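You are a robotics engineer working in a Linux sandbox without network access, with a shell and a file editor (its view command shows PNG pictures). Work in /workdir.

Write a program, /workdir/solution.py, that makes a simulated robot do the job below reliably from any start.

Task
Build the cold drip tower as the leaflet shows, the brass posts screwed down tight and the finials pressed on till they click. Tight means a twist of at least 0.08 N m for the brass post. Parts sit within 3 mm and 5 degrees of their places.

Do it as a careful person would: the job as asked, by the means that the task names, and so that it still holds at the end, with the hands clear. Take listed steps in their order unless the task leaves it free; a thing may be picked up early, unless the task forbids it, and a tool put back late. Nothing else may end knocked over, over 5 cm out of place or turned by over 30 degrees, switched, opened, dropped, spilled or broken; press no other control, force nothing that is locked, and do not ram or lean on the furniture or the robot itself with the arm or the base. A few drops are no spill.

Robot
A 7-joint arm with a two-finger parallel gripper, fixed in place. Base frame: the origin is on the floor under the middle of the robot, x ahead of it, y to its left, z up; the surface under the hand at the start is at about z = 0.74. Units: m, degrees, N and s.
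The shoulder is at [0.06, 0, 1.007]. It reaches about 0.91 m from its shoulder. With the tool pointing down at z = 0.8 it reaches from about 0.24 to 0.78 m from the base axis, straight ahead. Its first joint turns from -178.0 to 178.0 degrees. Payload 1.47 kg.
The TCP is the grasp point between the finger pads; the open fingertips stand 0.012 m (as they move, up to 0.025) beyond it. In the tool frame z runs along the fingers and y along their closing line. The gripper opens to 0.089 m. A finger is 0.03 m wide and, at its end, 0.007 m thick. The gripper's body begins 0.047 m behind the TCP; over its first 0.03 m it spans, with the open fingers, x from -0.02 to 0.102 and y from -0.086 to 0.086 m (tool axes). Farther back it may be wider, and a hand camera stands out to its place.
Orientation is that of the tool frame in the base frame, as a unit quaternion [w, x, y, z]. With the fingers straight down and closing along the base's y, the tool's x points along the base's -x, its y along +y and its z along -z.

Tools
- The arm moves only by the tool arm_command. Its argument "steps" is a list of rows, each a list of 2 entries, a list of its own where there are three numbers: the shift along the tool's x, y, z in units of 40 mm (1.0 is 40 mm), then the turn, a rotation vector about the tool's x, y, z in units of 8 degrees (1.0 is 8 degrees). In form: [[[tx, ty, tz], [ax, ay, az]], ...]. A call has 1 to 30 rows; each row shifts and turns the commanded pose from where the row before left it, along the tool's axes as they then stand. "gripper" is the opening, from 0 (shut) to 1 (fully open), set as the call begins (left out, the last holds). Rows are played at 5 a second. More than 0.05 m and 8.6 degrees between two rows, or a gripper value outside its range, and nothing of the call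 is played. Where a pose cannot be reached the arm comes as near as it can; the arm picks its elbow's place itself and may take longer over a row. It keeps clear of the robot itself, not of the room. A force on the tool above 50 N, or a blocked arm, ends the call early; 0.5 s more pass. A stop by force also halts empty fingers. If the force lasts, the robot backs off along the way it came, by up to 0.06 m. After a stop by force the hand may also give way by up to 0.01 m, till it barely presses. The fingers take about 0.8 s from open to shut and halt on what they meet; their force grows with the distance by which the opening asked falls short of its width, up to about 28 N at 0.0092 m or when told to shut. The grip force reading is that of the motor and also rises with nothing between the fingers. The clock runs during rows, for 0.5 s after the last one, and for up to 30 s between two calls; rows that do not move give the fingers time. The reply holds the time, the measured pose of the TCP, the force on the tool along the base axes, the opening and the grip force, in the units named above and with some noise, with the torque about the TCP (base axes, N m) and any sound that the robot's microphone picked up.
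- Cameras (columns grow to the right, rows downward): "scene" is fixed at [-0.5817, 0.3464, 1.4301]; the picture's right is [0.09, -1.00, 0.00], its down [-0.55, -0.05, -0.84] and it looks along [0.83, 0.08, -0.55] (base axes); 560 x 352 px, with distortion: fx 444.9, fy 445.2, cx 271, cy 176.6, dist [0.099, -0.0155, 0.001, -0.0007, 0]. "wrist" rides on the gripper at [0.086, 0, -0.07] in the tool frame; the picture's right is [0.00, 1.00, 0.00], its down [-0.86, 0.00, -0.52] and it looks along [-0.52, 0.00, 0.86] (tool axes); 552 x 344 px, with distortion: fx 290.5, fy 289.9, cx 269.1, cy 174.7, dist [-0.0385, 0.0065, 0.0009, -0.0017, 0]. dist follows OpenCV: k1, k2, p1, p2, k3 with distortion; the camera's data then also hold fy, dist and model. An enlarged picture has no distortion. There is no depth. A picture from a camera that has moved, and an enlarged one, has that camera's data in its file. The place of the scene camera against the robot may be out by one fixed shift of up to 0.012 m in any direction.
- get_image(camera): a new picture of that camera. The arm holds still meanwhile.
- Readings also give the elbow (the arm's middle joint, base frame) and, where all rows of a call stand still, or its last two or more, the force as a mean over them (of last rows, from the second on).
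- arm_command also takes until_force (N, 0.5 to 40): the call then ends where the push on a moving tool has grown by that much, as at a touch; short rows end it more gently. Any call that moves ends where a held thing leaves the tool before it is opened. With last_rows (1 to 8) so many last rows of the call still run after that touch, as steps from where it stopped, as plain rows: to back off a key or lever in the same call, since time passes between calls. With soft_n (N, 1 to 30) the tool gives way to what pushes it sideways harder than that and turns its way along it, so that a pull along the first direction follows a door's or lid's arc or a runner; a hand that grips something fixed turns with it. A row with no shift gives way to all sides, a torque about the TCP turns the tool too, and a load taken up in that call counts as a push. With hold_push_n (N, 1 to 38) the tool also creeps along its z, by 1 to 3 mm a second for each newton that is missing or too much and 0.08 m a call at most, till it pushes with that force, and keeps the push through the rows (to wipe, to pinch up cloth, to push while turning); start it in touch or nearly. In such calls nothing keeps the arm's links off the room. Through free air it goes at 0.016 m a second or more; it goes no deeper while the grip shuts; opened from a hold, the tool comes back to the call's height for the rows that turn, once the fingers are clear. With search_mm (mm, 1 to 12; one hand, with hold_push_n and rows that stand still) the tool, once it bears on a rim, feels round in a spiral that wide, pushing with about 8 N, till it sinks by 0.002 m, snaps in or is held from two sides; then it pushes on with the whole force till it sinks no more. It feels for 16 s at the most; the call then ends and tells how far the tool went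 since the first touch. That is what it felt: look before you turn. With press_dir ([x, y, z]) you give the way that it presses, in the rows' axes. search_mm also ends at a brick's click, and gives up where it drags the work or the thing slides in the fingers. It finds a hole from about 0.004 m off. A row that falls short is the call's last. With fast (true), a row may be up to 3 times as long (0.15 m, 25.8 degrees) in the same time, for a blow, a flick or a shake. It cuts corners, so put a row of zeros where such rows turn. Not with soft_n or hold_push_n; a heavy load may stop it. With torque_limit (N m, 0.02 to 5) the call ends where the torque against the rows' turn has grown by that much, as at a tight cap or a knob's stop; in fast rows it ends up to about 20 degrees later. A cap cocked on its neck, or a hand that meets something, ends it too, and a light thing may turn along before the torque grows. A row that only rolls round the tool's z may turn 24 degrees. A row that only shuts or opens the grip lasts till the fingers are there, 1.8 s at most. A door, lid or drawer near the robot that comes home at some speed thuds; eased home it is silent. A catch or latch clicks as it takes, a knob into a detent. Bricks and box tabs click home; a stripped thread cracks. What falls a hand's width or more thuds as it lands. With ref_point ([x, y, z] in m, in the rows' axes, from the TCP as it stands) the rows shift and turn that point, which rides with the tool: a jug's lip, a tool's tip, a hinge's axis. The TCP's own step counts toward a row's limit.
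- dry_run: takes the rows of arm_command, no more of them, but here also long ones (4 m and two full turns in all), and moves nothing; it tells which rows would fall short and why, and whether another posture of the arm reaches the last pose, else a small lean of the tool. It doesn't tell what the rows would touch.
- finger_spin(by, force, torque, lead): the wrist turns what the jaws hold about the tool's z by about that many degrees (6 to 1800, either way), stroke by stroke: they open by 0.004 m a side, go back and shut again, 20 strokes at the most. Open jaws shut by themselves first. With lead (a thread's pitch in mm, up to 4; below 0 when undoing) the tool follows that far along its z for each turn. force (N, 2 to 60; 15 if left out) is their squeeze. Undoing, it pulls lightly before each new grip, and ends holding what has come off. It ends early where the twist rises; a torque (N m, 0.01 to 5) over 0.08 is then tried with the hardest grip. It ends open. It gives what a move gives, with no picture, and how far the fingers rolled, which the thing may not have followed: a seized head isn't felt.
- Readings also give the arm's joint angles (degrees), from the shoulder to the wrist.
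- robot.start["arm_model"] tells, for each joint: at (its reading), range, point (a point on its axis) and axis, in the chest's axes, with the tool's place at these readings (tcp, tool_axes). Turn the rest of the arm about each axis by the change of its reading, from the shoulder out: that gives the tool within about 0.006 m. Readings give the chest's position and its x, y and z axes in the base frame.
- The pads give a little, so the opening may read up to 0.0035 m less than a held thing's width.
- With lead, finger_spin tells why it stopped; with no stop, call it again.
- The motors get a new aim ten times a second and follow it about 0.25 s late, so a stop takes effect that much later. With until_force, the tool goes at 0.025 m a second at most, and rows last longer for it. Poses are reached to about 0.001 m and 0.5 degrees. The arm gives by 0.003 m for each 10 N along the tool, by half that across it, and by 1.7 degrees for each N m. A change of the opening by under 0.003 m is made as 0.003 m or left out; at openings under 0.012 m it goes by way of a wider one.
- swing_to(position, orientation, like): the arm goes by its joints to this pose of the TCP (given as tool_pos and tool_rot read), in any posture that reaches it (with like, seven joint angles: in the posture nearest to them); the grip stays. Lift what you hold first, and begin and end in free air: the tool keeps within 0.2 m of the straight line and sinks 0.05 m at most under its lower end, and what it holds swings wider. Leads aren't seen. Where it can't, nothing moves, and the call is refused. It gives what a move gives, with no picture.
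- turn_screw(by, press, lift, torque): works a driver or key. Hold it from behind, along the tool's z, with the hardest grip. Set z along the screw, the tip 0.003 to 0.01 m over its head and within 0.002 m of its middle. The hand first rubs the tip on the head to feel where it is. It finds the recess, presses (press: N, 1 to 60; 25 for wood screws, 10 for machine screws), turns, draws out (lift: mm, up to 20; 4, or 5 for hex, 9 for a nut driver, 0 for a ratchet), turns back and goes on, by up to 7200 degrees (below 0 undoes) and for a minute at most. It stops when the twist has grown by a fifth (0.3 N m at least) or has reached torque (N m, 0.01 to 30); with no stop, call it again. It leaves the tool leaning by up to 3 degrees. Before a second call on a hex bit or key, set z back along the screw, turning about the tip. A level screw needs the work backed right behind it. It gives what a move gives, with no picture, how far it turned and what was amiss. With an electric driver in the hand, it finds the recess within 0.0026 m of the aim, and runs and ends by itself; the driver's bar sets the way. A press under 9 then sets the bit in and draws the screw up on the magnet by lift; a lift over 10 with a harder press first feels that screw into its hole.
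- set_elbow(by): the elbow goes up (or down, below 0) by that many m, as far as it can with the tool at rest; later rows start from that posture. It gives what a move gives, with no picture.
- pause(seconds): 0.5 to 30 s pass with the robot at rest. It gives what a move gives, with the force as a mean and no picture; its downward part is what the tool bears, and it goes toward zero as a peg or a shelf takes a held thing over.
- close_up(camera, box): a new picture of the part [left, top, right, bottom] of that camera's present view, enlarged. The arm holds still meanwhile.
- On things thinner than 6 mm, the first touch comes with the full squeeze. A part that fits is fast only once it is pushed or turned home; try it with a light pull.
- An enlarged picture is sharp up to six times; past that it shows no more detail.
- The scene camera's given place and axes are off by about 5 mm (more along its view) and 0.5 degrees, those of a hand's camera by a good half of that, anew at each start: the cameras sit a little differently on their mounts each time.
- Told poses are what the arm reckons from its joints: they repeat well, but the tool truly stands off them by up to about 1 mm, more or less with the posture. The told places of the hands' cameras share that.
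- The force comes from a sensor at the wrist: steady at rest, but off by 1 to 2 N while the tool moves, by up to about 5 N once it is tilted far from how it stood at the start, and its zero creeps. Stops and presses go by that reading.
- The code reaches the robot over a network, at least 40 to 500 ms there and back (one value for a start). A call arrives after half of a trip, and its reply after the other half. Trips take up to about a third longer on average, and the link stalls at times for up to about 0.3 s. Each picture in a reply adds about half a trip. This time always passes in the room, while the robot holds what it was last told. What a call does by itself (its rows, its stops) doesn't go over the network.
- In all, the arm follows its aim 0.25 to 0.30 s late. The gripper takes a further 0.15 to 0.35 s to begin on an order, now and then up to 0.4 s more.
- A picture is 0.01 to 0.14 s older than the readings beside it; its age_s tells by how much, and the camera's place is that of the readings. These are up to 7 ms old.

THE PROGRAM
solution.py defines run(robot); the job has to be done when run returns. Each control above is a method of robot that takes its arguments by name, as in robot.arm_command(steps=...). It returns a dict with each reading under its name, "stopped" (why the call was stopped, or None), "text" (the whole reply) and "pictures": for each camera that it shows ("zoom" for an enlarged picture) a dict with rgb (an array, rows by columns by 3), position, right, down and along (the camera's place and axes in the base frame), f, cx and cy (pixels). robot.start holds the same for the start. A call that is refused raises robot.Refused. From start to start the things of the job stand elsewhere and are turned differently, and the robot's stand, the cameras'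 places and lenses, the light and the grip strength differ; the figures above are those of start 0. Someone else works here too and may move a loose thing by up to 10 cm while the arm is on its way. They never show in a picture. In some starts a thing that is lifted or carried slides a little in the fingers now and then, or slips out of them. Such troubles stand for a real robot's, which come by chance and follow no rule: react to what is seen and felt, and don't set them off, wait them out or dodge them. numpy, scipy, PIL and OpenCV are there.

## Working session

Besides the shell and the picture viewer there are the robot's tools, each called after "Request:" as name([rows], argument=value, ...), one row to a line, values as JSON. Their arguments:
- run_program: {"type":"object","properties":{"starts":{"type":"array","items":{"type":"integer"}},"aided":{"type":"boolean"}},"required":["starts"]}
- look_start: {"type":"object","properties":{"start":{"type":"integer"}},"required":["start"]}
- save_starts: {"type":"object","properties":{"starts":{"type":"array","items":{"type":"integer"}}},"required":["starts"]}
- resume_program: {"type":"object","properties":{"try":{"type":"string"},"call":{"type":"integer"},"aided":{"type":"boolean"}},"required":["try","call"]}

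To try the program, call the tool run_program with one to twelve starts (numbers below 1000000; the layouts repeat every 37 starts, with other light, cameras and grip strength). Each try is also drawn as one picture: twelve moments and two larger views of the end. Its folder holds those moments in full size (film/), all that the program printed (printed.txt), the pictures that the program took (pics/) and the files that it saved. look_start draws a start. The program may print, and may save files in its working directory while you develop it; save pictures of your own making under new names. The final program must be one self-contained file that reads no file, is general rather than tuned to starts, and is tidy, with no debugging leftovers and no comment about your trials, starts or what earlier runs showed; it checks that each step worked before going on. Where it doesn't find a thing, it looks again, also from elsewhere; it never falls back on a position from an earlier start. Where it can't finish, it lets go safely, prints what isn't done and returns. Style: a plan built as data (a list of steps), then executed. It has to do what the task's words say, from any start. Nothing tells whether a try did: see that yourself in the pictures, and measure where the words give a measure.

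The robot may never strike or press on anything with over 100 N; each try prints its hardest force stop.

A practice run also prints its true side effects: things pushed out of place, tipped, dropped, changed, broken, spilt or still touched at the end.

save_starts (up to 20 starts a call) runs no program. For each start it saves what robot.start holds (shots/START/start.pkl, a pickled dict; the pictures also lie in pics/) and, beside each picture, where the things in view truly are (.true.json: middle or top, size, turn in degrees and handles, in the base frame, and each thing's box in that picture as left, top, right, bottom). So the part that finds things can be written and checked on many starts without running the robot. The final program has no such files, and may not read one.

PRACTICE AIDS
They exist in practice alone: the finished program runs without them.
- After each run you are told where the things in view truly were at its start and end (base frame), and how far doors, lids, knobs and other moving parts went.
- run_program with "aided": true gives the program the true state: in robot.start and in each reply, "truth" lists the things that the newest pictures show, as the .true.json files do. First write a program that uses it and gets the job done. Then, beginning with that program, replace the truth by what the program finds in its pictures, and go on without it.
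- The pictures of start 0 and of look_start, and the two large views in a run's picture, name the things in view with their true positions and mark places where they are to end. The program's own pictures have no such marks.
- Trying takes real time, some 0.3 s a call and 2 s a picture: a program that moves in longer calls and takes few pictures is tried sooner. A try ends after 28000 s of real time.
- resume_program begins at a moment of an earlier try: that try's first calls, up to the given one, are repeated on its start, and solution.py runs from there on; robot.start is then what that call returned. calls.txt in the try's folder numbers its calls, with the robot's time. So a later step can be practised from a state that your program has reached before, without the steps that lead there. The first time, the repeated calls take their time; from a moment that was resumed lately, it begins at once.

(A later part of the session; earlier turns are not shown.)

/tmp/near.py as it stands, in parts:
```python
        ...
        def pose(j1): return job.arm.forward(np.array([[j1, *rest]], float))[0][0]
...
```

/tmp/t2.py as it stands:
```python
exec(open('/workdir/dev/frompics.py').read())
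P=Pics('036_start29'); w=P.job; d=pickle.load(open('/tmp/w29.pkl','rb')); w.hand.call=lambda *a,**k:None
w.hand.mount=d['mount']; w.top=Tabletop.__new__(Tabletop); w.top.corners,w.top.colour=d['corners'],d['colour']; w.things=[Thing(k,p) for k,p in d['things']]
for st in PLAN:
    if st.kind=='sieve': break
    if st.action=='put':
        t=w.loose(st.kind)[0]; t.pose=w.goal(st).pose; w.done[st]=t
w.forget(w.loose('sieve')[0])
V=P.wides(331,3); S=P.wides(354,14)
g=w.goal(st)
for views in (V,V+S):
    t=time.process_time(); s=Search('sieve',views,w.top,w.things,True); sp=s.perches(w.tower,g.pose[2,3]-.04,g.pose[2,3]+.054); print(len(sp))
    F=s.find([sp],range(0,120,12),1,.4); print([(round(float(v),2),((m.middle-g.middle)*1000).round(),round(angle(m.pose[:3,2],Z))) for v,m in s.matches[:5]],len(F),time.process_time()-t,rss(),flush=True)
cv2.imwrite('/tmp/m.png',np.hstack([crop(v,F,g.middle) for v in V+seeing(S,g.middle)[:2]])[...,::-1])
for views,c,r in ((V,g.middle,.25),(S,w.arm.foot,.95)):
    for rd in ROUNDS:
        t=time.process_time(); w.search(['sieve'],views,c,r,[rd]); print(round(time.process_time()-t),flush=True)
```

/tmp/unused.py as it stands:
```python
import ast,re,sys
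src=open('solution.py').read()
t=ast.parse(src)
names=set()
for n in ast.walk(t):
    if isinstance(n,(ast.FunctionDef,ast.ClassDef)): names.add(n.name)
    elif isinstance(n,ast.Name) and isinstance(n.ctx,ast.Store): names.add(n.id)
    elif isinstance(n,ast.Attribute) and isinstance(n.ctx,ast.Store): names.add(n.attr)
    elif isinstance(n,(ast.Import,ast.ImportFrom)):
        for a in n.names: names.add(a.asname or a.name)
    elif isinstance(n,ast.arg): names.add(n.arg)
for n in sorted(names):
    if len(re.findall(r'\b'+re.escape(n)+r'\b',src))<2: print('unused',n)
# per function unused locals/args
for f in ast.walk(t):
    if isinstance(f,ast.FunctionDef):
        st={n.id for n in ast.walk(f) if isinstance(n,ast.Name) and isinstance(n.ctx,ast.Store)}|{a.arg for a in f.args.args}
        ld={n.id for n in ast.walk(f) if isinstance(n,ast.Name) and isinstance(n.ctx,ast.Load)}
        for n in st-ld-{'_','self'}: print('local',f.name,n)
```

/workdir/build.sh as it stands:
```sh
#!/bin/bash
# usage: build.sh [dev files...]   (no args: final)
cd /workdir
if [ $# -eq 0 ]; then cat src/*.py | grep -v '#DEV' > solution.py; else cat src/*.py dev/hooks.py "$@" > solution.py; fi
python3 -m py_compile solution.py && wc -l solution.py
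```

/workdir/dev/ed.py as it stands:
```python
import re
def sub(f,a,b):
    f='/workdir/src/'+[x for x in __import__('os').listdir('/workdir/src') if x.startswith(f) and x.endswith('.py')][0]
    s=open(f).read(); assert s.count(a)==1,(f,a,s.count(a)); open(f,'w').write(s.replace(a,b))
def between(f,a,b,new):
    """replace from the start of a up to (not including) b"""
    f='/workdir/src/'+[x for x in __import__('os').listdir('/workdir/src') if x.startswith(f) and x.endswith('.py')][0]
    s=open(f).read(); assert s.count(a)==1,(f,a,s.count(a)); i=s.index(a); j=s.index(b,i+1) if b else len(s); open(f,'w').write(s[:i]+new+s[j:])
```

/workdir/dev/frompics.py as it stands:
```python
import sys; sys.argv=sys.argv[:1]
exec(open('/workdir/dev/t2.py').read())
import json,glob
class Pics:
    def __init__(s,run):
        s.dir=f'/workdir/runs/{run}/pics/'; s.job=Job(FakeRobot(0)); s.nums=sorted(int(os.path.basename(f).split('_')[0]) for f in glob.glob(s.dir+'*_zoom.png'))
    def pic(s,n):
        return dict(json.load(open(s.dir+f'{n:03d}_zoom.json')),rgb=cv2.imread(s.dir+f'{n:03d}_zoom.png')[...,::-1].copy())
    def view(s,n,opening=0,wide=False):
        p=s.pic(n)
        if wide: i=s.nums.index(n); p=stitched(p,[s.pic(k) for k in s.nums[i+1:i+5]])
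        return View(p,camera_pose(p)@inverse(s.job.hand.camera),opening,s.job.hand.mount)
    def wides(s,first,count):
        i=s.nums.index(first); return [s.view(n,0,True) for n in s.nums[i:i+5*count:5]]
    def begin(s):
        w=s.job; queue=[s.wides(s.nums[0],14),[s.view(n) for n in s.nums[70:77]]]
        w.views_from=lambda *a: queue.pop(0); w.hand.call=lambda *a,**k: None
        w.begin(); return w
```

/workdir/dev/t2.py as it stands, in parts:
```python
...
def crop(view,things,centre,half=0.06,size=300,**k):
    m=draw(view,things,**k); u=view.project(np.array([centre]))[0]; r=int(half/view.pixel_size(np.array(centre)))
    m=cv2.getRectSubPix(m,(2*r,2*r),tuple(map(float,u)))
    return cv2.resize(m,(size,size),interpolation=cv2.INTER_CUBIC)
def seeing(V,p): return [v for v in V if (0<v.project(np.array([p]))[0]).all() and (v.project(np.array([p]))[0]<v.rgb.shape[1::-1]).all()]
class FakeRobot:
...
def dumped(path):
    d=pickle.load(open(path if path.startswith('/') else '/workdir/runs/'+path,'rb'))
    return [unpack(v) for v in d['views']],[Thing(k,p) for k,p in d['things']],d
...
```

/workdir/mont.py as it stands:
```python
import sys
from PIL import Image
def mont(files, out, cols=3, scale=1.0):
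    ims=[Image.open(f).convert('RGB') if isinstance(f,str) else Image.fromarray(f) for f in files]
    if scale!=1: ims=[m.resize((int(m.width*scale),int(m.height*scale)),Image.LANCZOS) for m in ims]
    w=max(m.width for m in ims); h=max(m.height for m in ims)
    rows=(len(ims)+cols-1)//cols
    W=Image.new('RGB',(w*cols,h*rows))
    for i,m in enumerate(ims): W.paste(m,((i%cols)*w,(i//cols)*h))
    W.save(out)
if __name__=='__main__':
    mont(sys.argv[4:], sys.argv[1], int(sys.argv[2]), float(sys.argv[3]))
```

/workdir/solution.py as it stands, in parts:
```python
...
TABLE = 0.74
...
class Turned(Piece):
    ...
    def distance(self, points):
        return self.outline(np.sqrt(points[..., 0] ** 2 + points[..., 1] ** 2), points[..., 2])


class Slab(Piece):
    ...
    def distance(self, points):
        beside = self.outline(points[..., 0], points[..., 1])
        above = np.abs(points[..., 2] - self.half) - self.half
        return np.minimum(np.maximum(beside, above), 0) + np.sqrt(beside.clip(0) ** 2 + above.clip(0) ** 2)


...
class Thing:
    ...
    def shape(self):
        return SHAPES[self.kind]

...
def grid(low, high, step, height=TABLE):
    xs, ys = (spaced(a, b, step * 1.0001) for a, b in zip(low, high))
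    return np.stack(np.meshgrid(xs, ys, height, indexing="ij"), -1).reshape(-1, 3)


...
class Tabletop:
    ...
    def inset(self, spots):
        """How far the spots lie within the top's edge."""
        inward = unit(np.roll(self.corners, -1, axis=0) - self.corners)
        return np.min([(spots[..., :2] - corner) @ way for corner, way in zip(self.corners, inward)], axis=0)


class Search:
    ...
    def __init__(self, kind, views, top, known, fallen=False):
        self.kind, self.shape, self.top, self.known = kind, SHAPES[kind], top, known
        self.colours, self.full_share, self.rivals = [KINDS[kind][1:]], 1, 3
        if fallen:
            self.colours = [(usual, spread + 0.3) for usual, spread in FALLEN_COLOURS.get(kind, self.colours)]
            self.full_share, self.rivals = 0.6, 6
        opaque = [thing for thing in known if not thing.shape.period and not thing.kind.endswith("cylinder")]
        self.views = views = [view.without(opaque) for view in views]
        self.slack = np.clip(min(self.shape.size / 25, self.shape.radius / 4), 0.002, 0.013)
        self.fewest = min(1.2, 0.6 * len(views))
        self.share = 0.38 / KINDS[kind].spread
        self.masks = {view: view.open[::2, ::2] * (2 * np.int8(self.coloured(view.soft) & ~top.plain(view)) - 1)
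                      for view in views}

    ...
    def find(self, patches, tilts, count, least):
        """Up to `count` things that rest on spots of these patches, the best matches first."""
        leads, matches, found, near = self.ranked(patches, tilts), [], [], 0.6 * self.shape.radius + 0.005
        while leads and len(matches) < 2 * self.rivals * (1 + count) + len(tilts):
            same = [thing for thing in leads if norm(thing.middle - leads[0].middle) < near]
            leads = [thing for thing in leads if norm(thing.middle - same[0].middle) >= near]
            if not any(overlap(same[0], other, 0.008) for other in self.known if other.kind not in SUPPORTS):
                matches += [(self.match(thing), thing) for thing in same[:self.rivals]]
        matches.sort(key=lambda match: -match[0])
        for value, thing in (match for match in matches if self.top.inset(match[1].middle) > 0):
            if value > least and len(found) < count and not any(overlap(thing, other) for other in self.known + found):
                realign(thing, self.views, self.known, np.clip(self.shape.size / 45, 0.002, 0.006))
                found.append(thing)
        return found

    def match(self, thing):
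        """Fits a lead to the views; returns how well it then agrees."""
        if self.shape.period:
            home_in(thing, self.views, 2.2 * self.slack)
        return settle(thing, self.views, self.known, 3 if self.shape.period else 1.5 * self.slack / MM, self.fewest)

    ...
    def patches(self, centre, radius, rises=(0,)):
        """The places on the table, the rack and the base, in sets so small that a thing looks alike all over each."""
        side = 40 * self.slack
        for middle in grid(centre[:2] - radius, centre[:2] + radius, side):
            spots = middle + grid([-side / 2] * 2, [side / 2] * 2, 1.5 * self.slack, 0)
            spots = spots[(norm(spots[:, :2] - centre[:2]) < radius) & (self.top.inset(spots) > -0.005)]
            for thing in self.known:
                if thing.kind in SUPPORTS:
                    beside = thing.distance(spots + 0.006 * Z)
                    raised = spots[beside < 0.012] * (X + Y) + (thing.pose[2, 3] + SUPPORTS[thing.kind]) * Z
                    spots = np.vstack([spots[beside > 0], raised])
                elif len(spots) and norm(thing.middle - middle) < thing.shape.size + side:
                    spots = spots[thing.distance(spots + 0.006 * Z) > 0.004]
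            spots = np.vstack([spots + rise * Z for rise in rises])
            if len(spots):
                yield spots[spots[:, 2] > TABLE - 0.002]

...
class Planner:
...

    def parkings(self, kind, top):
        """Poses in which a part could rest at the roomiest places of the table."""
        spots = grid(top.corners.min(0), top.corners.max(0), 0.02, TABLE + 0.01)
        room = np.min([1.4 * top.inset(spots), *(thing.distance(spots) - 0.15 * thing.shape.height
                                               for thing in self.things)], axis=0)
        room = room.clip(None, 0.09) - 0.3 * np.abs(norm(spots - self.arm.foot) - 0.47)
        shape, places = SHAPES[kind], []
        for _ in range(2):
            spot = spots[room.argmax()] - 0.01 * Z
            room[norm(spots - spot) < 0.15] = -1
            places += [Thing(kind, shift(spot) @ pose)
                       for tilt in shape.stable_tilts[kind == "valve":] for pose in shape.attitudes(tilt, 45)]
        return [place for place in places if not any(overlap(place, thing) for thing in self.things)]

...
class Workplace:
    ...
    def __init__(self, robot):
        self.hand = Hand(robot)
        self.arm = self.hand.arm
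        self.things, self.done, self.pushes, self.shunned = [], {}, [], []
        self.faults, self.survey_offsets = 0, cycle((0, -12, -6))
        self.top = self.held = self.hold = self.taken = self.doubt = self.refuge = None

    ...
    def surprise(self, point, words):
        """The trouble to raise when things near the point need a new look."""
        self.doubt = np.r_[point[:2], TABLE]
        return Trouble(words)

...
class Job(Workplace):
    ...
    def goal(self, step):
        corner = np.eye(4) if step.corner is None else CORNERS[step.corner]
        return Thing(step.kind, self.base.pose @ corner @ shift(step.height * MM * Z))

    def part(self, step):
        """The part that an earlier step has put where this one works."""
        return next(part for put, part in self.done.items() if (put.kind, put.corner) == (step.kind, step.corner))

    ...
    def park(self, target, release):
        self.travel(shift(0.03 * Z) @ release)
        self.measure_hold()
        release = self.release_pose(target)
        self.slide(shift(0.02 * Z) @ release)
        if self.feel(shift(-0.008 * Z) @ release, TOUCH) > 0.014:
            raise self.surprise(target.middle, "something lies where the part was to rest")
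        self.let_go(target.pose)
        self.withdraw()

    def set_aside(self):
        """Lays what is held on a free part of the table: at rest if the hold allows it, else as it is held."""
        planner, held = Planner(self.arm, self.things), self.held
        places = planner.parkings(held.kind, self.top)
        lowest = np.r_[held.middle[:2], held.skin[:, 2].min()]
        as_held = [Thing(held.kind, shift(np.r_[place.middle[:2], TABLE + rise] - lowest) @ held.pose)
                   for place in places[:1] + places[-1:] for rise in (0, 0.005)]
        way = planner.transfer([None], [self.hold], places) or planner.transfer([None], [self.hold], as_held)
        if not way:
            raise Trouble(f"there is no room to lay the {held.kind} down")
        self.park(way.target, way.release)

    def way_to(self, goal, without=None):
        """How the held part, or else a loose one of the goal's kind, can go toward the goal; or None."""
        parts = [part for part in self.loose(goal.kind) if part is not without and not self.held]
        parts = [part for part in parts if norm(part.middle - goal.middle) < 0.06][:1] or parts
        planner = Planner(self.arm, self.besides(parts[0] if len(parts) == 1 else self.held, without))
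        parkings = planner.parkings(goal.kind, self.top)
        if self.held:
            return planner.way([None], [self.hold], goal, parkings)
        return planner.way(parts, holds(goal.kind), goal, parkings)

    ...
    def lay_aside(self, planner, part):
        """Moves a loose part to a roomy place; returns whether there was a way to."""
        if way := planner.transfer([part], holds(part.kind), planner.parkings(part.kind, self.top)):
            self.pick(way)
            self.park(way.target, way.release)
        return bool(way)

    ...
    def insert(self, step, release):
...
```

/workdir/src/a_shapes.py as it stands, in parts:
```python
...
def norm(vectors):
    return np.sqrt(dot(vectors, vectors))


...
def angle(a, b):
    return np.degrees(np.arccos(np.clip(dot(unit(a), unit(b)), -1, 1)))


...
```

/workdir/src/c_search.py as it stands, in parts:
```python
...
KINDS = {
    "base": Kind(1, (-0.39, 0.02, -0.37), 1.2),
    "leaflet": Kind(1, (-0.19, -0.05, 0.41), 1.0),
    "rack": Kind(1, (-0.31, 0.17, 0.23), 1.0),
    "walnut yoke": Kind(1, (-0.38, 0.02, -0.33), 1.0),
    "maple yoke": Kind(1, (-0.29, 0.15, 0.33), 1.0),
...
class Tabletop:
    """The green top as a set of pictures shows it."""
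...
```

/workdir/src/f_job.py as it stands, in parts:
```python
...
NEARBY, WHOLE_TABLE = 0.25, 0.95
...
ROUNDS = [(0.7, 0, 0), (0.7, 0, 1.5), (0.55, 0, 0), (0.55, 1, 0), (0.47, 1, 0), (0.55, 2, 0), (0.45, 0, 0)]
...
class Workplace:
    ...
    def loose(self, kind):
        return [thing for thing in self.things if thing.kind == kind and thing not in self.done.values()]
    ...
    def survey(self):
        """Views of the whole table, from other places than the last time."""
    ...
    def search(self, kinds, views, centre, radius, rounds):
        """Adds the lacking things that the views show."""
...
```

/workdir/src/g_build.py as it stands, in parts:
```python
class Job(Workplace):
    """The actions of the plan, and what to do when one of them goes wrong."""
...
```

```bash
cat /tmp/c1.txt /tmp/c2.txt
```

```text
037_start86 (-0.02, 0.06, 5.45) 156 top [0.74 1.25] BAD [('spreader', 0.242), ('brew cylinder', 9.0)] late [('brew cylinder', 0.7, 1.5, [0.26, 0.22, 0.19, 0.19]), ('finial', 0.7, 1.5, [0.69, 0.69, 0.67, 0.66]), ('brew cylinder', 0.55, 0, [0.25, 0.23, 0.22, 0.19]), ('finial', 0.55, 0, [0.69, 0.69, 0.67, 0.66])]
037_start88 (-0.02, 0.26, 5.45) 149 top [0.71 1.25] BAD [] late [('finial', 0.7, 1.5, [0.69, 0.69, 0.63, 0.6]), ('finial', 0.55, 0, [0.69, 0.69, 0.63, 0.57])]
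040_start101 (0.25, 0.06, 5.45) 124 top [0.71 1.26] BAD [] late [('brew cylinder', 0.7, 1.5, [0.68, 0.29, 0.26, 0.2]), ('brew cylinder', 0.55, 0, [0.67, 0.29, 0.26, 0.22])]
044_start33 (0.25, 0.26, 5.45) 124 top [0.71 1.25] BAD [] late []
026_start54 (-0.02, 0.06, 5.2) 152 top [0.72 1.26] BAD [('leaflet', 0.008)] late [('brew cylinder', 0.7, 1.5, [0.69, 0.23, 0.21, 0.19]), ('finial', 0.7, 1.5, [0.69, 0.66, 0.66, 0.59]), ('brew cylinder', 0.55, 0, [0.69, 0.23, 0.22, 0.21]), ('finial', 0.55, 0, [0.69, 0.66, 0.66])]
026_start77 (-0.02, 0.26, 5.2) 109 top [0.71 1.25] BAD [] late []
040_start111 (0.25, 0.06, 5.2) 139 top [0.71 1.25] BAD [] late [('brew cylinder', 0.7, 1.5, [0.7, 0.62, 0.27, 0.19]), ('finial', 0.7, 1.5, [0.69, 0.69, 0.63, 0.48]), ('brew cylinder', 0.55, 0, [0.7, 0.62, 0.27, 0.18]), ('finial', 0.55, 0, [0.69, 0.69, 0.63, 0.2])]
044_start33 (0.25, 0.26, 5.2) 115 top [0.71 1.25] BAD [] late []
040_start113 (-0.02, 0.06, 5.45) 155 top [0.72 1.25] BAD [('finial', 0.182)] late [('finial', 0.7, 1.5, [0.71, 0.69, 0.57, 0.46]), ('finial', 0.55, 0, [0.71, 0.69, 0.57])]
028_start24 (-0.02, 0.26, 5.45) 164 top [0.72 1.26] BAD [('leaflet', 0.843), ('black post', 0.012), ('brass post', 0.012), ('brass post', 0.012), ('black post', 0.869), ('black post', 0.012), ('brass post', 0.012)] late [('brew cylinder', 0.7, 1.5, [0.67, 0.24, 0.18, 0.18]), ('valve', 0.7, 1.5, [0.86, 0.55, 0.21, 0.21]), ('brew cylinder', 0.55, 0, [0.61, 0.19, 0.17, 0.16])]
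026_start76 (0.25, 0.06, 5.45) 169 top [0.71 1.25] BAD [('leaflet', 0.005), ('finial', 0.182)] late [('brew cylinder', 0.7, 1.5, [0.69, 0.66, 0.21, 0.19]), ('finial', 0.7, 1.5, [0.7, 0.7, 0.68, 0.47]), ('brew cylinder', 0.55, 0, [0.69, 0.66, 0.16, 0.14]), ('finial', 0.55, 0, [0.7, 0.68, 0.59])]
033_start24 (0.25, 0.26, 5.45) 112 top [0.72 1.27] BAD [] late [('brew cylinder', 0.7, 1.5, [0.68, 0.2, 0.19, 0.17]), ('brew cylinder', 0.55, 0, [0.62, 0.24, 0.17, 0.14])]
033_start82 (-0.02, 0.06, 5.2) 173 top [0.82 1.25] BAD [] late [('brew cylinder', 0.7, 1.5, [0.68, 0.35, 0.22, 0.2]), ('finial', 0.7, 1.5, [0.68, 0.67, 0.64, 0.64]), ('brew cylinder', 0.55, 0, [0.68, 0.29, 0.22, 0.2]), ('finial', 0.55, 0, [0.68, 0.67, 0.64, 0.63])]
040_start105 (-0.02, 0.26, 5.2) 118 top [0.68 1.26] BAD [] late [('finial', 0.7, 1.5, [0.69, 0.69, 0.6, 0.48]), ('finial', 0.55, 0, [0.69, 0.65, 0.6])]
037_start84 (0.25, 0.06, 5.2) 131 top [0.71 1.25] BAD [] late [('finial', 0.7, 1.5, [0.7, 0.67, 0.64, 0.48]), ('finial', 0.55, 0, [0.7, 0.62, 0.53, 0.29])]
```

```bash
cd /workdir && kill -- -$(cat /tmp/bash_jobs.1000/4969734ef8d3/pid); tail -n 2 /tmp/c1.txt /tmp/c2.txt | cut -c1-200; cat > /tmp/f.py <<'E'
exec(open('/workdir/dev/t2.py').read())
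p='/workdir/runs/040_start113/survey.pkl'; tg=(-0.02,0.06,5.45)
V,K,d=dumped(p); V=V[:14]; c=Tabletop(V).colour; e=np.array(tg)-c
gain=np.exp([e[2]-e[0],e[2],e[2]-e[1]])
for v in V: v.rgb=np.uint8((v.rgb*gain+0.5).clip(0,255)); v.__dict__.pop('soft',None); v.fields={}
w=Job(FakeRobot(0)); w.hand.call=lambda *a,**k:None; w.top=Tabletop(V); w.things=[t for t in K if t.kind!='finial']
w.search(KINDS,V,w.arm.foot,WHOLE_TABLE,ROUNDS[:3])
A=[t for t in K if t.kind=='finial']; B=w.loose('finial')
print([t.middle for t in A],[(t.middle,round(angle(t.pose[:3,2],Z))) for t in B])
ims=[]
for S,O in ((A,B),(B,A)):
    t=max(S,key=lambda t:min(norm(t.middle-o.middle) for o in O))
    ims+=([crop(v,[t],t.middle,0.05,250) for v in seeing(V,t.middle)]+[np.zeros((250,250,3),np.uint8)]*6)[:6]
mont(ims,'/tmp/m.png',6)
E
python3 /tmp/f.py; grep "search finial" runs/040_start113/log.txt | head -3
```

```text
==> /tmp/c1.txt <==
040_start111 (0.25, 0.06, 5.2) 139 top [0.71 1.25] BAD [] late [('brew cylinder', 0.7, 1.5, [0.7, 0.62, 0.27, 0.19]), ('finial', 0.7, 1.5, [0.69, 0.69, 0.63, 0.48]), ('brew cylinder', 0.55, 0, [0.7, 0
044_start33 (0.25, 0.26, 5.2) 115 top [0.71 1.25] BAD [] late []

==> /tmp/c2.txt <==
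040_start105 (-0.02, 0.26, 5.2) 118 top [0.68 1.26] BAD [] late [('finial', 0.7, 1.5, [0.69, 0.69, 0.6, 0.48]), ('finial', 0.55, 0, [0.69, 0.65, 0.6])]
037_start84 (0.25, 0.06, 5.2) 131 top [0.71 1.25] BAD [] late [('finial', 0.7, 1.5, [0.7, 0.67, 0.64, 0.48]), ('finial', 0.55, 0, [0.7, 0.62, 0.53, 0.29])]
 search finial 0.7 0 0 1 [0.74, 0.74, 0.74, 0.73, 0.71, 0.69]
 search finial 0.7 0 1.5 1 [0.71, 0.69, 0.57, 0.45, 0.44, 0.38]
 search finial 0.55 0 0 1 [0.71, 0.69, 0.57, 0.23, 0.17]
[array([0.5831, 0.0396, 0.7503]), array([0.4101, 0.1224, 0.7507]), array([0.2439, 0.1968, 0.7506])] [(array([0.5832, 0.0397, 0.7503]), 83), (array([0.4101, 0.1224, 0.7507]), 86)]
 search finial 0.7 0 0 [0.74, 0.74, 0.74, 0.73, 0.71, 0.71]
```

View /tmp/m.png

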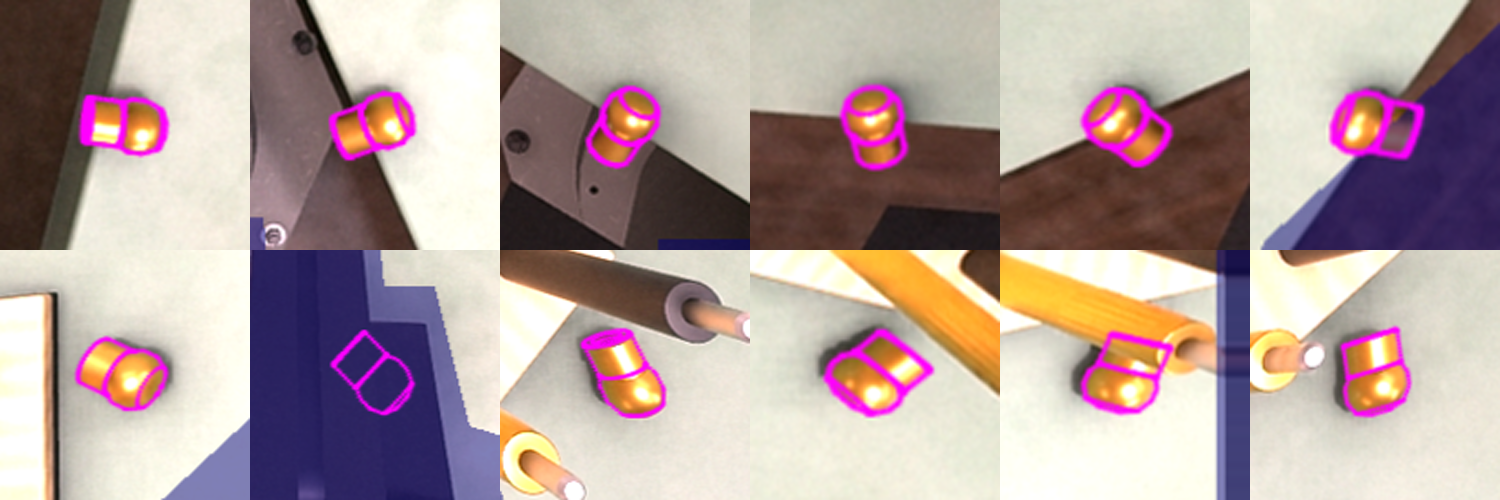

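```bash
cd /workdir && cat > /tmp/e.py <<'E'
exec(open('/workdir/dev/ed.py').read())
sub('c','''        self.colours, self.full_share, self.rivals = [KINDS[kind][1:]], 1, 3
''','''        self.colours, self.full_share, self.rivals, self.overhang = [KINDS[kind][1:]], 1, 3, 0.015
''')
sub('c','''self.full_share, self.rivals = 0.6, 6''','''self.full_share, self.rivals, self.overhang = 0.6, 6, 0''')
sub('c','''self.top.inset(match[1].middle) > 0)''','''self.top.inset(match[1].middle) > -self.overhang)''')
sub('c','''(self.top.inset(spots) > -0.005)]''','''(self.top.inset(spots) > -0.005 - self.overhang)]''')
sub('e','''    def parkings(self, kind, top):
        """Poses in which a part could rest at the roomiest places of the table."""
        spots = grid(top.corners.min(0), top.corners.max(0), 0.02, TABLE + 0.01)
        room = np.min([1.4 * top.inset(spots), *(thing.distance(spots) - 0.15 * thing.shape.height
                                               for thing in self.things)], axis=0)
''','''    def parkings(self, kind, top, bumps):
        """Poses in which a part could rest at the roomiest places of the table, away from where something was felt."""
        spots = grid(top.corners.min(0), top.corners.max(0), 0.02, TABLE + 0.01)
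        room = np.min([1.4 * top.inset(spots), *(norm(spots - bump) - 0.08 for bump in bumps),
                       *(thing.distance(spots) - 0.15 * thing.shape.height for thing in self.things)], axis=0)
''')
sub('g','planner.parkings(held.kind, self.top)','planner.parkings(held.kind, self.top, self.bumps)')
sub('g','planner.parkings(goal.kind, self.top)','planner.parkings(goal.kind, self.top, self.bumps)')
sub('g','planner.parkings(part.kind, self.top)','planner.parkings(part.kind, self.top, self.bumps)')
sub('g','''            raise self.surprise(target.middle, "something lies''','''            self.bumps.append(target.middle)
            raise self.surprise(target.middle, "something lies''')
sub('f','self.things, self.done, self.pushes, self.shunned = [], {}, [], []','self.things, self.done, self.pushes, self.bumps, self.shunned = [], {}, [], [], []')
E
python3 /tmp/e.py; python3 /tmp/f.py; ./build.sh; awk 'length>120' solution.py; python3 - <<'E'
import glob,os,cv2,numpy as np,sys
sys.path.insert(0,'/workdir')
from mont import mont
ims=[]
for run,lo,hi in (('048_start158',540,740),('048_start138',385,470)):
    d=f'/workdir/runs/{run}/pics/'
    n=sorted(int(os.path.basename(f).split('_')[0]) for f in glob.glob(d+'*_zoom.png'))
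    S=set(n)
    def inwide(k): return any(all(j+i in S for i in range(5)) for j in range(k-4,k+1))
    for k in [k for k in n if lo<k<hi and not inwide(k)]:
        m=cv2.imread(d+f'{k:03d}_zoom.png')[...,::-1].copy(); m=cv2.resize(m,(250,156)); cv2.putText(m,run[-3:]+' '+str(k),(3,15),0,0.5,(255,255,0),1); ims.append(m)
mont(ims,'/tmp/m.png',7)
E
```

```text
 search finial 0.7 0 0 0 [0.74, 0.74, 0.74, 0.73, 0.71, 0.69]
[array([0.5831, 0.0396, 0.7503]), array([0.4101, 0.1224, 0.7507]), array([0.2439, 0.1968, 0.7506])] [(array([0.5832, 0.0397, 0.7503]), 83), (array([0.4101, 0.1224, 0.7507]), 86), (array([0.2441, 0.1969, 0.7506]), 77)]
2029 solution.py
```

View /tmp/m.png

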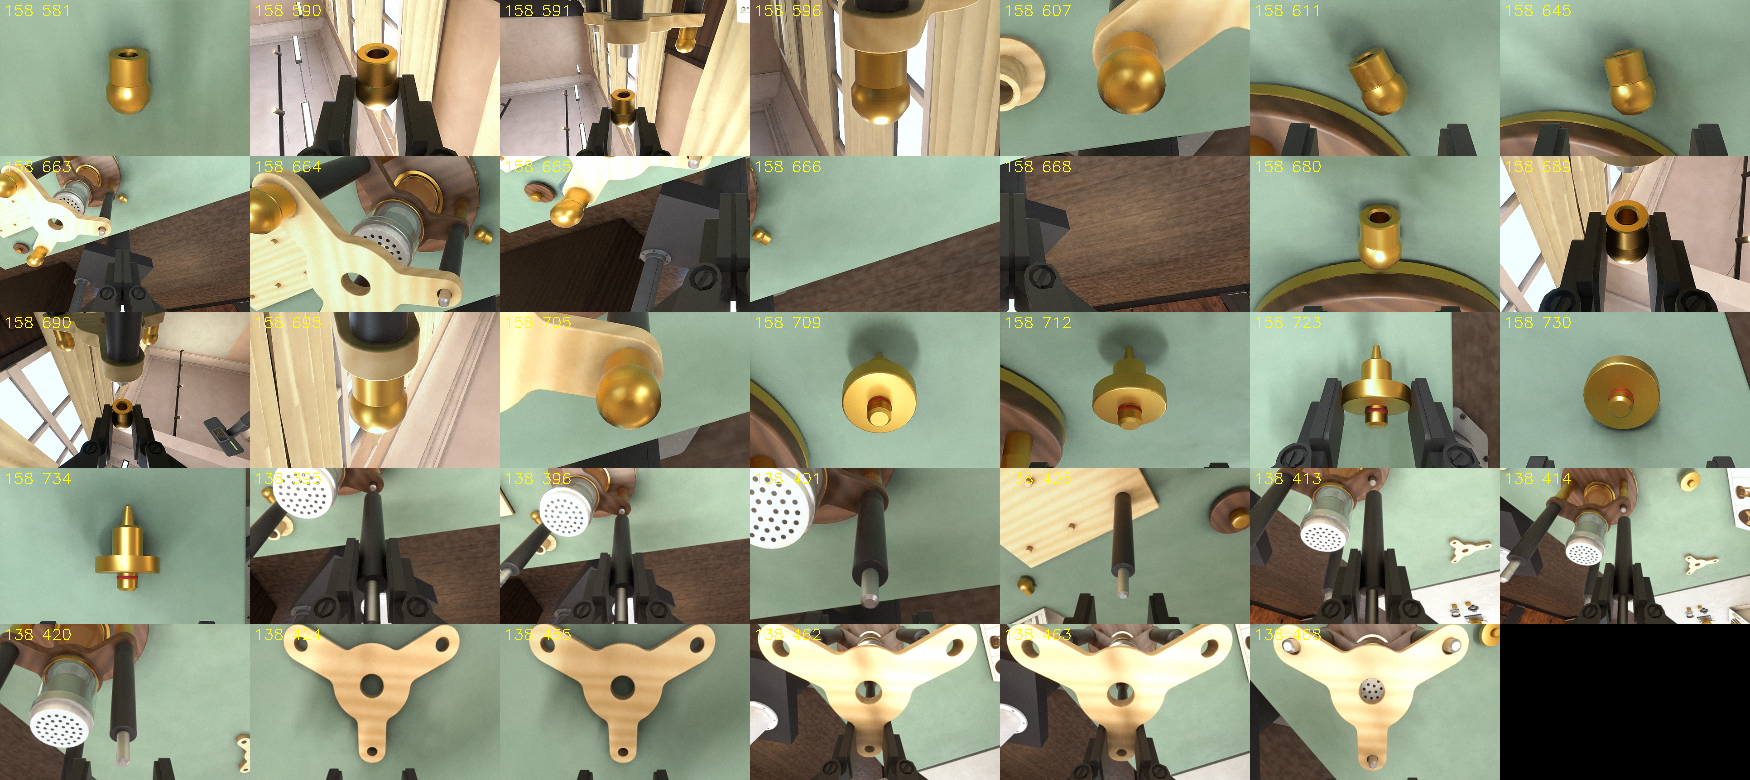

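```bash
cd /workdir && python3 /tmp/unused.py; awk 'length>120' solution.py | wc -l; wc -l solution.py; grep -n "DEV" solution.py | head; ls runs | tail -5
```

```text
unused __call__
0
2029 solution.py
048_start136
048_start138
048_start143
048_start158
048_start168
```

Request:
run_program(starts=[150,165,182,200,211,223])

```text
start 150: the program ran to its end; ended at 1391 s after 567 calls; force stops 0; side effects: none; picture: runs/049_start150/film.png
truly, at the start (base frame, m): black post middle [0.626, 0.236, 0.816], turned -101.0 degrees; black post middle [0.613, 0.167, 0.816], turned -101.0 degrees; black post middle [0.599, 0.099, 0.816], turned -101.0 degrees; walnut yoke middle [0.472, -0.322, 0.746], turned -91.0 degrees; maple yoke middle [0.642, -0.516, 0.746], turned -172.0 degrees; amber flask middle [0.625, -0.107, 0.776], turned 83.0 degrees; brew cylinder middle [0.607, -0.19, 0.774], turned -103.0 degrees; steel sieve middle [0.357, -0.302, 0.761], turned 102.0 degrees; china spreader middle [0.336, -0.433, 0.748], turned 72.0 degrees; drip valve middle [0.308, -0.155, 0.764], turned 55.0 degrees; water cylinder middle [0.369, 0.307, 0.774], turned -130.0 degrees; walnut lid middle [0.651, 0.375, 0.754], turned 78.0 degrees; brass post middle [0.562, 0.248, 0.807], turned -101.0 degrees; brass finial middle [0.584, 0.039, 0.75], turned 123.0 degrees; brass post middle [0.549, 0.18, 0.807], turned -101.0 degrees; brass finial middle [0.411, 0.122, 0.75], turned 120.0 degrees
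truly, at the end (base frame, m): black post middle [0.523, -0.089, 0.928], turned -131.0 degrees; black post middle [0.429, -0.036, 0.928], turned -129.0 degrees; black post middle [0.43, -0.143, 0.928], turned -133.0 degrees; walnut yoke middle [0.477, -0.089, 0.858], turned -90.0 degrees; maple yoke middle [0.453, -0.103, 0.975], turned 150.0 degrees; amber flask middle [0.46, -0.09, 0.8], turned 91.0 degrees; brew cylinder middle [0.462, -0.089, 0.884], turned -93.0 degrees; steel sieve middle [0.461, -0.089, 0.906], turned 132.0 degrees; china spreader middle [0.461, -0.089, 0.928], turned 125.0 degrees; drip valve middle [0.461, -0.089, 0.976], turned 67.0 degrees; water cylinder middle [0.461, -0.089, 1.024], turned 179.0 degrees; walnut lid middle [0.461, -0.089, 1.066], turned 39.0 degrees; brass post middle [0.43, -0.143, 0.82], turned -143.0 degrees; brass finial middle [0.429, -0.036, 0.996], turned 115.0 degrees; brass post middle [0.523, -0.089, 0.82], turned -129.0 degrees; brass finial middle [0.43, -0.143, 0.996], turned -144.0 degrees
The tower is built.

start 165: the program ran to its end; ended at 1782 s after 758 calls; force stops 0; side effects: none; picture: runs/049_start165/film.png
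truly, at the start (base frame, m): black post middle [0.275, 0.582, 0.816], turned -38.0 degrees; black post middle [0.33, 0.539, 0.816], turned -38.0 degrees; black post middle [0.385, 0.496, 0.816], turned -38.0 degrees; walnut yoke middle [0.679, 0.204, 0.746], turned -115.0 degrees; maple yoke middle [0.828, 0.069, 0.746], turned 31.0 degrees; amber flask middle [0.611, -0.004, 0.776], turned -173.0 degrees; brew cylinder middle [0.423, 0.074, 0.774], turned -79.0 degrees; steel sieve middle [0.606, -0.12, 0.761], turned 140.0 degrees; china spreader middle [0.45, -0.014, 0.748], turned -57.0 degrees; drip valve middle [0.314, 0.177, 0.764], turned 140.0 degrees; water cylinder middle [0.121, 0.365, 0.774], turned 67.0 degrees; walnut lid middle [0.103, 0.562, 0.754], turned -108.0 degrees; brass post middle [0.235, 0.531, 0.807], turned -38.0 degrees; brass finial middle [0.372, 0.61, 0.75], turned -58.0 degrees; brass post middle [0.29, 0.488, 0.807], turned -38.0 degrees; brass finial middle [0.277, 0.22, 0.75], turned -167.0 degrees
truly, at the end (base frame, m): black post middle [0.504, 0.305, 0.928], turned -71.0 degrees; black post middle [0.4, 0.278, 0.928], turned -59.0 degrees; black post middle [0.475, 0.202, 0.928], turned -75.0 degrees; walnut yoke middle [0.471, 0.274, 0.858], turned -45.0 degrees; maple yoke middle [0.444, 0.266, 0.975], turned 75.0 degrees; amber flask middle [0.459, 0.262, 0.8], turned -125.0 degrees; brew cylinder middle [0.46, 0.262, 0.884], turned -56.0 degrees; steel sieve middle [0.46, 0.262, 0.906], turned 180.0 degrees; china spreader middle [0.459, 0.262, 0.928], turned -22.0 degrees; drip valve middle [0.46, 0.262, 0.976], turned -88.0 degrees; water cylinder middle [0.46, 0.262, 1.024], turned -60.0 degrees; walnut lid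 middle [0.46, 0.263, 1.066], turned -152.0 degrees; brass post middle [0.4, 0.278, 0.82], turned -65.0 degrees; brass finial middle [0.504, 0.306, 0.996], turned 1.0 degrees; brass post middle [0.475, 0.202, 0.82], turned -68.0 degrees; brass finial middle [0.4, 0.278, 0.996], turned 100.0 degrees
Trying to put the sieve: the sieve slipped out of the fingers.
Trying to put the maple yoke: the maple yoke slipped out of the fingers.
Trying to put the valve: the fingers didn't close on the valve as meant.
Trying to put the valve: the valve isn't seen where it was.
Trying to put the water cylinder: the water cylinder slipped out of the fingers.
The tower is built.

start 182: the program ran to its end; ended at 1692 s after 671 calls; force stops 0; side effects: none; picture: runs/049_start182/film.png
truly, at the start (base frame, m): black post middle [0.275, 0.602, 0.816], turned -45.0 degrees; black post middle [0.324, 0.552, 0.816], turned -45.0 degrees; black post middle [0.374, 0.503, 0.816], turned -45.0 degrees; walnut yoke middle [0.701, 0.193, 0.746], turned -33.0 degrees; maple yoke middle [0.82, 0.093, 0.746], turned 48.0 degrees; amber flask middle [0.67, -0.043, 0.776], turned -82.0 degrees; brew cylinder middle [0.581, 0.093, 0.774], turned 67.0 degrees; steel sieve middle [0.755, -0.135, 0.761], turned 59.0 degrees; china spreader middle [0.483, 0.003, 0.748], turned -13.0 degrees; drip valve middle [0.306, 0.322, 0.764], turned 153.0 degrees; water cylinder middle [0.111, 0.404, 0.774], turned -146.0 degrees; walnut lid middle [0.142, 0.621, 0.754], turned -121.0 degrees; brass post middle [0.229, 0.556, 0.807], turned -45.0 degrees; brass finial middle [0.032, 0.439, 0.75], turned -109.0 degrees; brass post middle [0.278, 0.506, 0.807], turned -45.0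 degrees; brass finial middle [0.447, 0.535, 0.75], turned 174.0 degrees
truly, at the end (base frame, m): black post middle [0.504, 0.303, 0.928], turned -84.0 degrees; black post middle [0.475, 0.2, 0.928], turned -82.0 degrees; black post middle [0.4, 0.277, 0.928], turned -68.0 degrees; walnut yoke middle [0.445, 0.264, 0.858], turned 74.0 degrees; maple yoke middle [0.464, 0.245, 0.975], turned -166.0 degrees; amber flask middle [0.461, 0.261, 0.8], turned -28.0 degrees; brew cylinder middle [0.461, 0.26, 0.884], turned 90.0 degrees; steel sieve middle [0.46, 0.26, 0.906], turned 106.0 degrees; china spreader middle [0.459, 0.26, 0.928], turned 20.0 degrees; drip valve middle [0.461, 0.26, 0.976], turned 128.0 degrees; water cylinder middle [0.461, 0.26, 1.024], turned 169.0 degrees; walnut lid middle [0.461, 0.26, 1.066], turned -165.0 degrees; brass post middle [0.4, 0.276, 0.82], turned -74.0 degrees; brass finial middle [0.504, 0.303, 0.996], turned -40.0 degrees; brass post middle [0.475, 0.199, 0.82], turned -77.0 degrees; brass finial middle [0.4, 0.277, 0.996], turned 100.0 degrees
Trying to put the sieve: the fingers didn't close on the sieve as meant.
Trying to press the finial at corner 1: the finial isn't seen in its place.
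The finial at corner 1 may not be home: it bears the hardest push without a click.
The tower is built.

start 200: the program ran to its end; ended at 1505 s after 597 calls; force stops 0; side effects: none; picture: runs/049_start200/film.png
truly, at the start (base frame, m): black post middle [0.307, 0.63, 0.816], turned -48.0 degrees; black post middle [0.355, 0.579, 0.816], turned -48.0 degrees; black post middle [0.402, 0.527, 0.816], turned -48.0 degrees; walnut yoke middle [0.689, 0.143, 0.746], turned -98.0 degrees; maple yoke middle [0.813, -0.051, 0.746], turned 45.0 degrees; amber flask middle [0.653, -0.03, 0.776], turned -162.0 degrees; brew cylinder middle [0.328, 0.114, 0.774], turned -36.0 degrees; steel sieve middle [0.719, -0.125, 0.761], turned 42.0 degrees; china spreader middle [0.486, 0.0, 0.748], turned 133.0 degrees; drip valve middle [0.304, 0.188, 0.764], turned 131.0 degrees; water cylinder middle [0.362, 0.362, 0.774], turned 170.0 degrees; walnut lid middle [0.133, 0.454, 0.754], turned -40.0 degrees; brass post middle [0.259, 0.586, 0.807], turned -48.0 degrees; brass finial middle [0.218, 0.199, 0.75], turned -99.0 degrees; brass post middle [0.307, 0.535, 0.807], turned -48.0 degrees; brass finial middle [0.179, 0.642, 0.75], turned -119.0 degrees
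truly, at the end (base frame, m): black post middle [0.476, 0.202, 0.928], turned 18.0 degrees; black post middle [0.4, 0.278, 0.928], turned -73.0 degrees; black post middle [0.504, 0.305, 0.928], turned -65.0 degrees; walnut yoke middle [0.471, 0.272, 0.858], turned -45.0 degrees; maple yoke middle [0.471, 0.273, 0.975], turned -45.0 degrees; amber flask middle [0.46, 0.262, 0.8], turned -119.0 degrees; brew cylinder middle [0.46, 0.261, 0.884], turned -22.0 degrees; steel sieve middle [0.461, 0.261, 0.906], turned 86.0 degrees; china spreader middle [0.46, 0.261, 0.928], turned 165.0 degrees; drip valve middle [0.46, 0.262, 0.976], turned 137.0 degrees; water cylinder middle [0.46, 0.261, 1.024], turned 148.0 degrees; walnut lid middle [0.459, 0.262, 1.066], turned -85.0 degrees; brass post middle [0.4, 0.278, 0.82], turned -76.0 degrees; brass finial middle [0.476, 0.202, 0.996], turned -10.0 degrees; brass post middle [0.476, 0.202, 0.82], turned -77.0 degrees; brass finial middle [0.504, 0.305, 0.996], turned 140.0 degrees
Trying to put the maple yoke: the maple yoke slipped out of the fingers.
The tower is built.

start 211: the program ran to its end; ended at 1648 s after 631 calls; force stops 0; side effects: none; picture: runs/049_start211/film.png
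truly, at the start (base frame, m): black post middle [0.251, 0.587, 0.816], turned -34.0 degrees; black post middle [0.309, 0.548, 0.816], turned -34.0 degrees; black post middle [0.368, 0.51, 0.816], turned -34.0 degrees; walnut yoke middle [0.613, 0.219, 0.746], turned 77.0 degrees; maple yoke middle [0.742, 0.098, 0.746], turned 35.0 degrees; amber flask middle [0.649, -0.021, 0.776], turned -43.0 degrees; brew cylinder middle [0.306, 0.195, 0.774], turned -128.0 degrees; steel sieve middle [0.707, -0.079, 0.761], turned -1.0 degrees; china spreader middle [0.549, 0.06, 0.748], turned -151.0 degrees; drip valve middle [0.244, 0.247, 0.764], turned 71.0 degrees; water cylinder middle [0.013, 0.509, 0.774], turned 111.0 degrees; walnut lid middle [0.169, 0.74, 0.754], turned 0.0 degrees; brass post middle [0.215, 0.533, 0.807], turned -34.0 degrees; brass finial middle [0.316, 0.678, 0.75], turned -93.0 degrees; brass post middle [0.273, 0.494, 0.807], turned -34.0 degrees; brass finial middle [0.265, 0.723, 0.75], turned 130.0 degrees
truly, at the end (base frame, m): black post middle [0.365, 0.313, 0.928], turned -58.0 degrees; black post middle [0.441, 0.237, 0.928], turned 83.0 degrees; black post middle [0.469, 0.341, 0.928], turned -56.0 degrees; walnut yoke middle [0.409, 0.302, 0.858], turned 75.0 degrees; maple yoke middle [0.436, 0.308, 0.975], turned -45.0 degrees; amber flask middle [0.424, 0.298, 0.8], turned 4.0 degrees; brew cylinder middle [0.425, 0.298, 0.884], turned -88.0 degrees; steel sieve middle [0.424, 0.297, 0.906], turned 41.0 degrees; china spreader middle [0.424, 0.297, 0.928], turned -114.0 degrees; drip valve middle [0.425, 0.297, 0.976], turned 39.0 degrees; water cylinder middle [0.425, 0.298, 1.024], turned 50.0 degrees; walnut lid middle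 [0.425, 0.299, 1.066], turned 107.0 degrees; brass post middle [0.441, 0.237, 0.82], turned -63.0 degrees; brass finial middle [0.365, 0.313, 0.996], turned 159.0 degrees; brass post middle [0.468, 0.341, 0.82], turned -61.0 degrees; brass finial middle [0.441, 0.237, 0.996], turned -98.0 degrees
Trying to put the brass post at corner 1: the brass post slid through the fingers.
Trying to put the brass post at corner 1: the brass post slipped out of the fingers.
Trying to put the black post at corner 3: the black post slipped out of the fingers.
The tower is built.

start 223: the program ran to its end; ended at 1516 s after 598 calls; force stops 0; side effects: none; picture: runs/049_start223/film.png
truly, at the start (base frame, m): black post middle [0.459, 0.404, 0.816], turned -90.0 degrees; black post middle [0.459, 0.334, 0.816], turned -90.0 degrees; black post middle [0.459, 0.264, 0.816], turned -90.0 degrees; walnut yoke middle [0.463, -0.207, 0.746], turned -78.0 degrees; maple yoke middle [0.464, -0.453, 0.746], turned 20.0 degrees; amber flask middle [0.322, -0.129, 0.776], turned -154.0 degrees; brew cylinder middle [0.247, -0.033, 0.774], turned 126.0 degrees; steel sieve middle [0.29, -0.291, 0.761], turned 99.0 degrees; china spreader middle [0.311, -0.394, 0.748], turned 160.0 degrees; drip valve middle [0.222, 0.084, 0.756], turned -62.0 degrees; water cylinder middle [0.24, 0.268, 0.774], turned -173.0 degrees; walnut lid middle [0.249, 0.459, 0.754], turned 175.0 degrees; brass post middle [0.394, 0.404, 0.807], turned -90.0 degrees; brass finial middle [0.582, 0.341, 0.75], turned -174.0 degrees; brass post middle [0.394, 0.334, 0.807], turned -90.0 degrees; brass finial middle [0.24, 0.359, 0.75], turned 126.0 degrees
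truly, at the end (base frame, m): black post middle [0.38, -0.043, 0.928], turned -151.0 degrees; black post middle [0.38, 0.064, 0.928], turned -122.0 degrees; black post middle [0.473, 0.01, 0.928], turned -121.0 degrees; walnut yoke middle [0.427, 0.01, 0.858], turned -90.0 degrees; maple yoke middle [0.403, 0.024, 0.975], turned 30.0 degrees; amber flask middle [0.41, 0.01, 0.8], turned -125.0 degrees; brew cylinder middle [0.411, 0.01, 0.884], turned 158.0 degrees; steel sieve middle [0.411, 0.009, 0.906], turned 154.0 degrees; china spreader middle [0.41, 0.01, 0.928], turned -139.0 degrees; drip valve middle [0.411, 0.01, 0.976], turned -104.0 degrees; water cylinder middle [0.411, 0.009, 1.024], turned 129.0 degrees; walnut lid middle [0.41, 0.01, 1.066], turned 107.0 degrees; brass post middle [0.473, 0.01, 0.82], turned -135.0 degrees; brass finial middle [0.473, 0.01, 0.996], turned -85.0 degrees; brass post middle [0.38, -0.044, 0.82], turned -116.0 degrees; brass finial middle [0.38, 0.064, 0.996], turned 125.0 degrees
Trying to put the valve: the valve needs another hold.
The tower is built.
```

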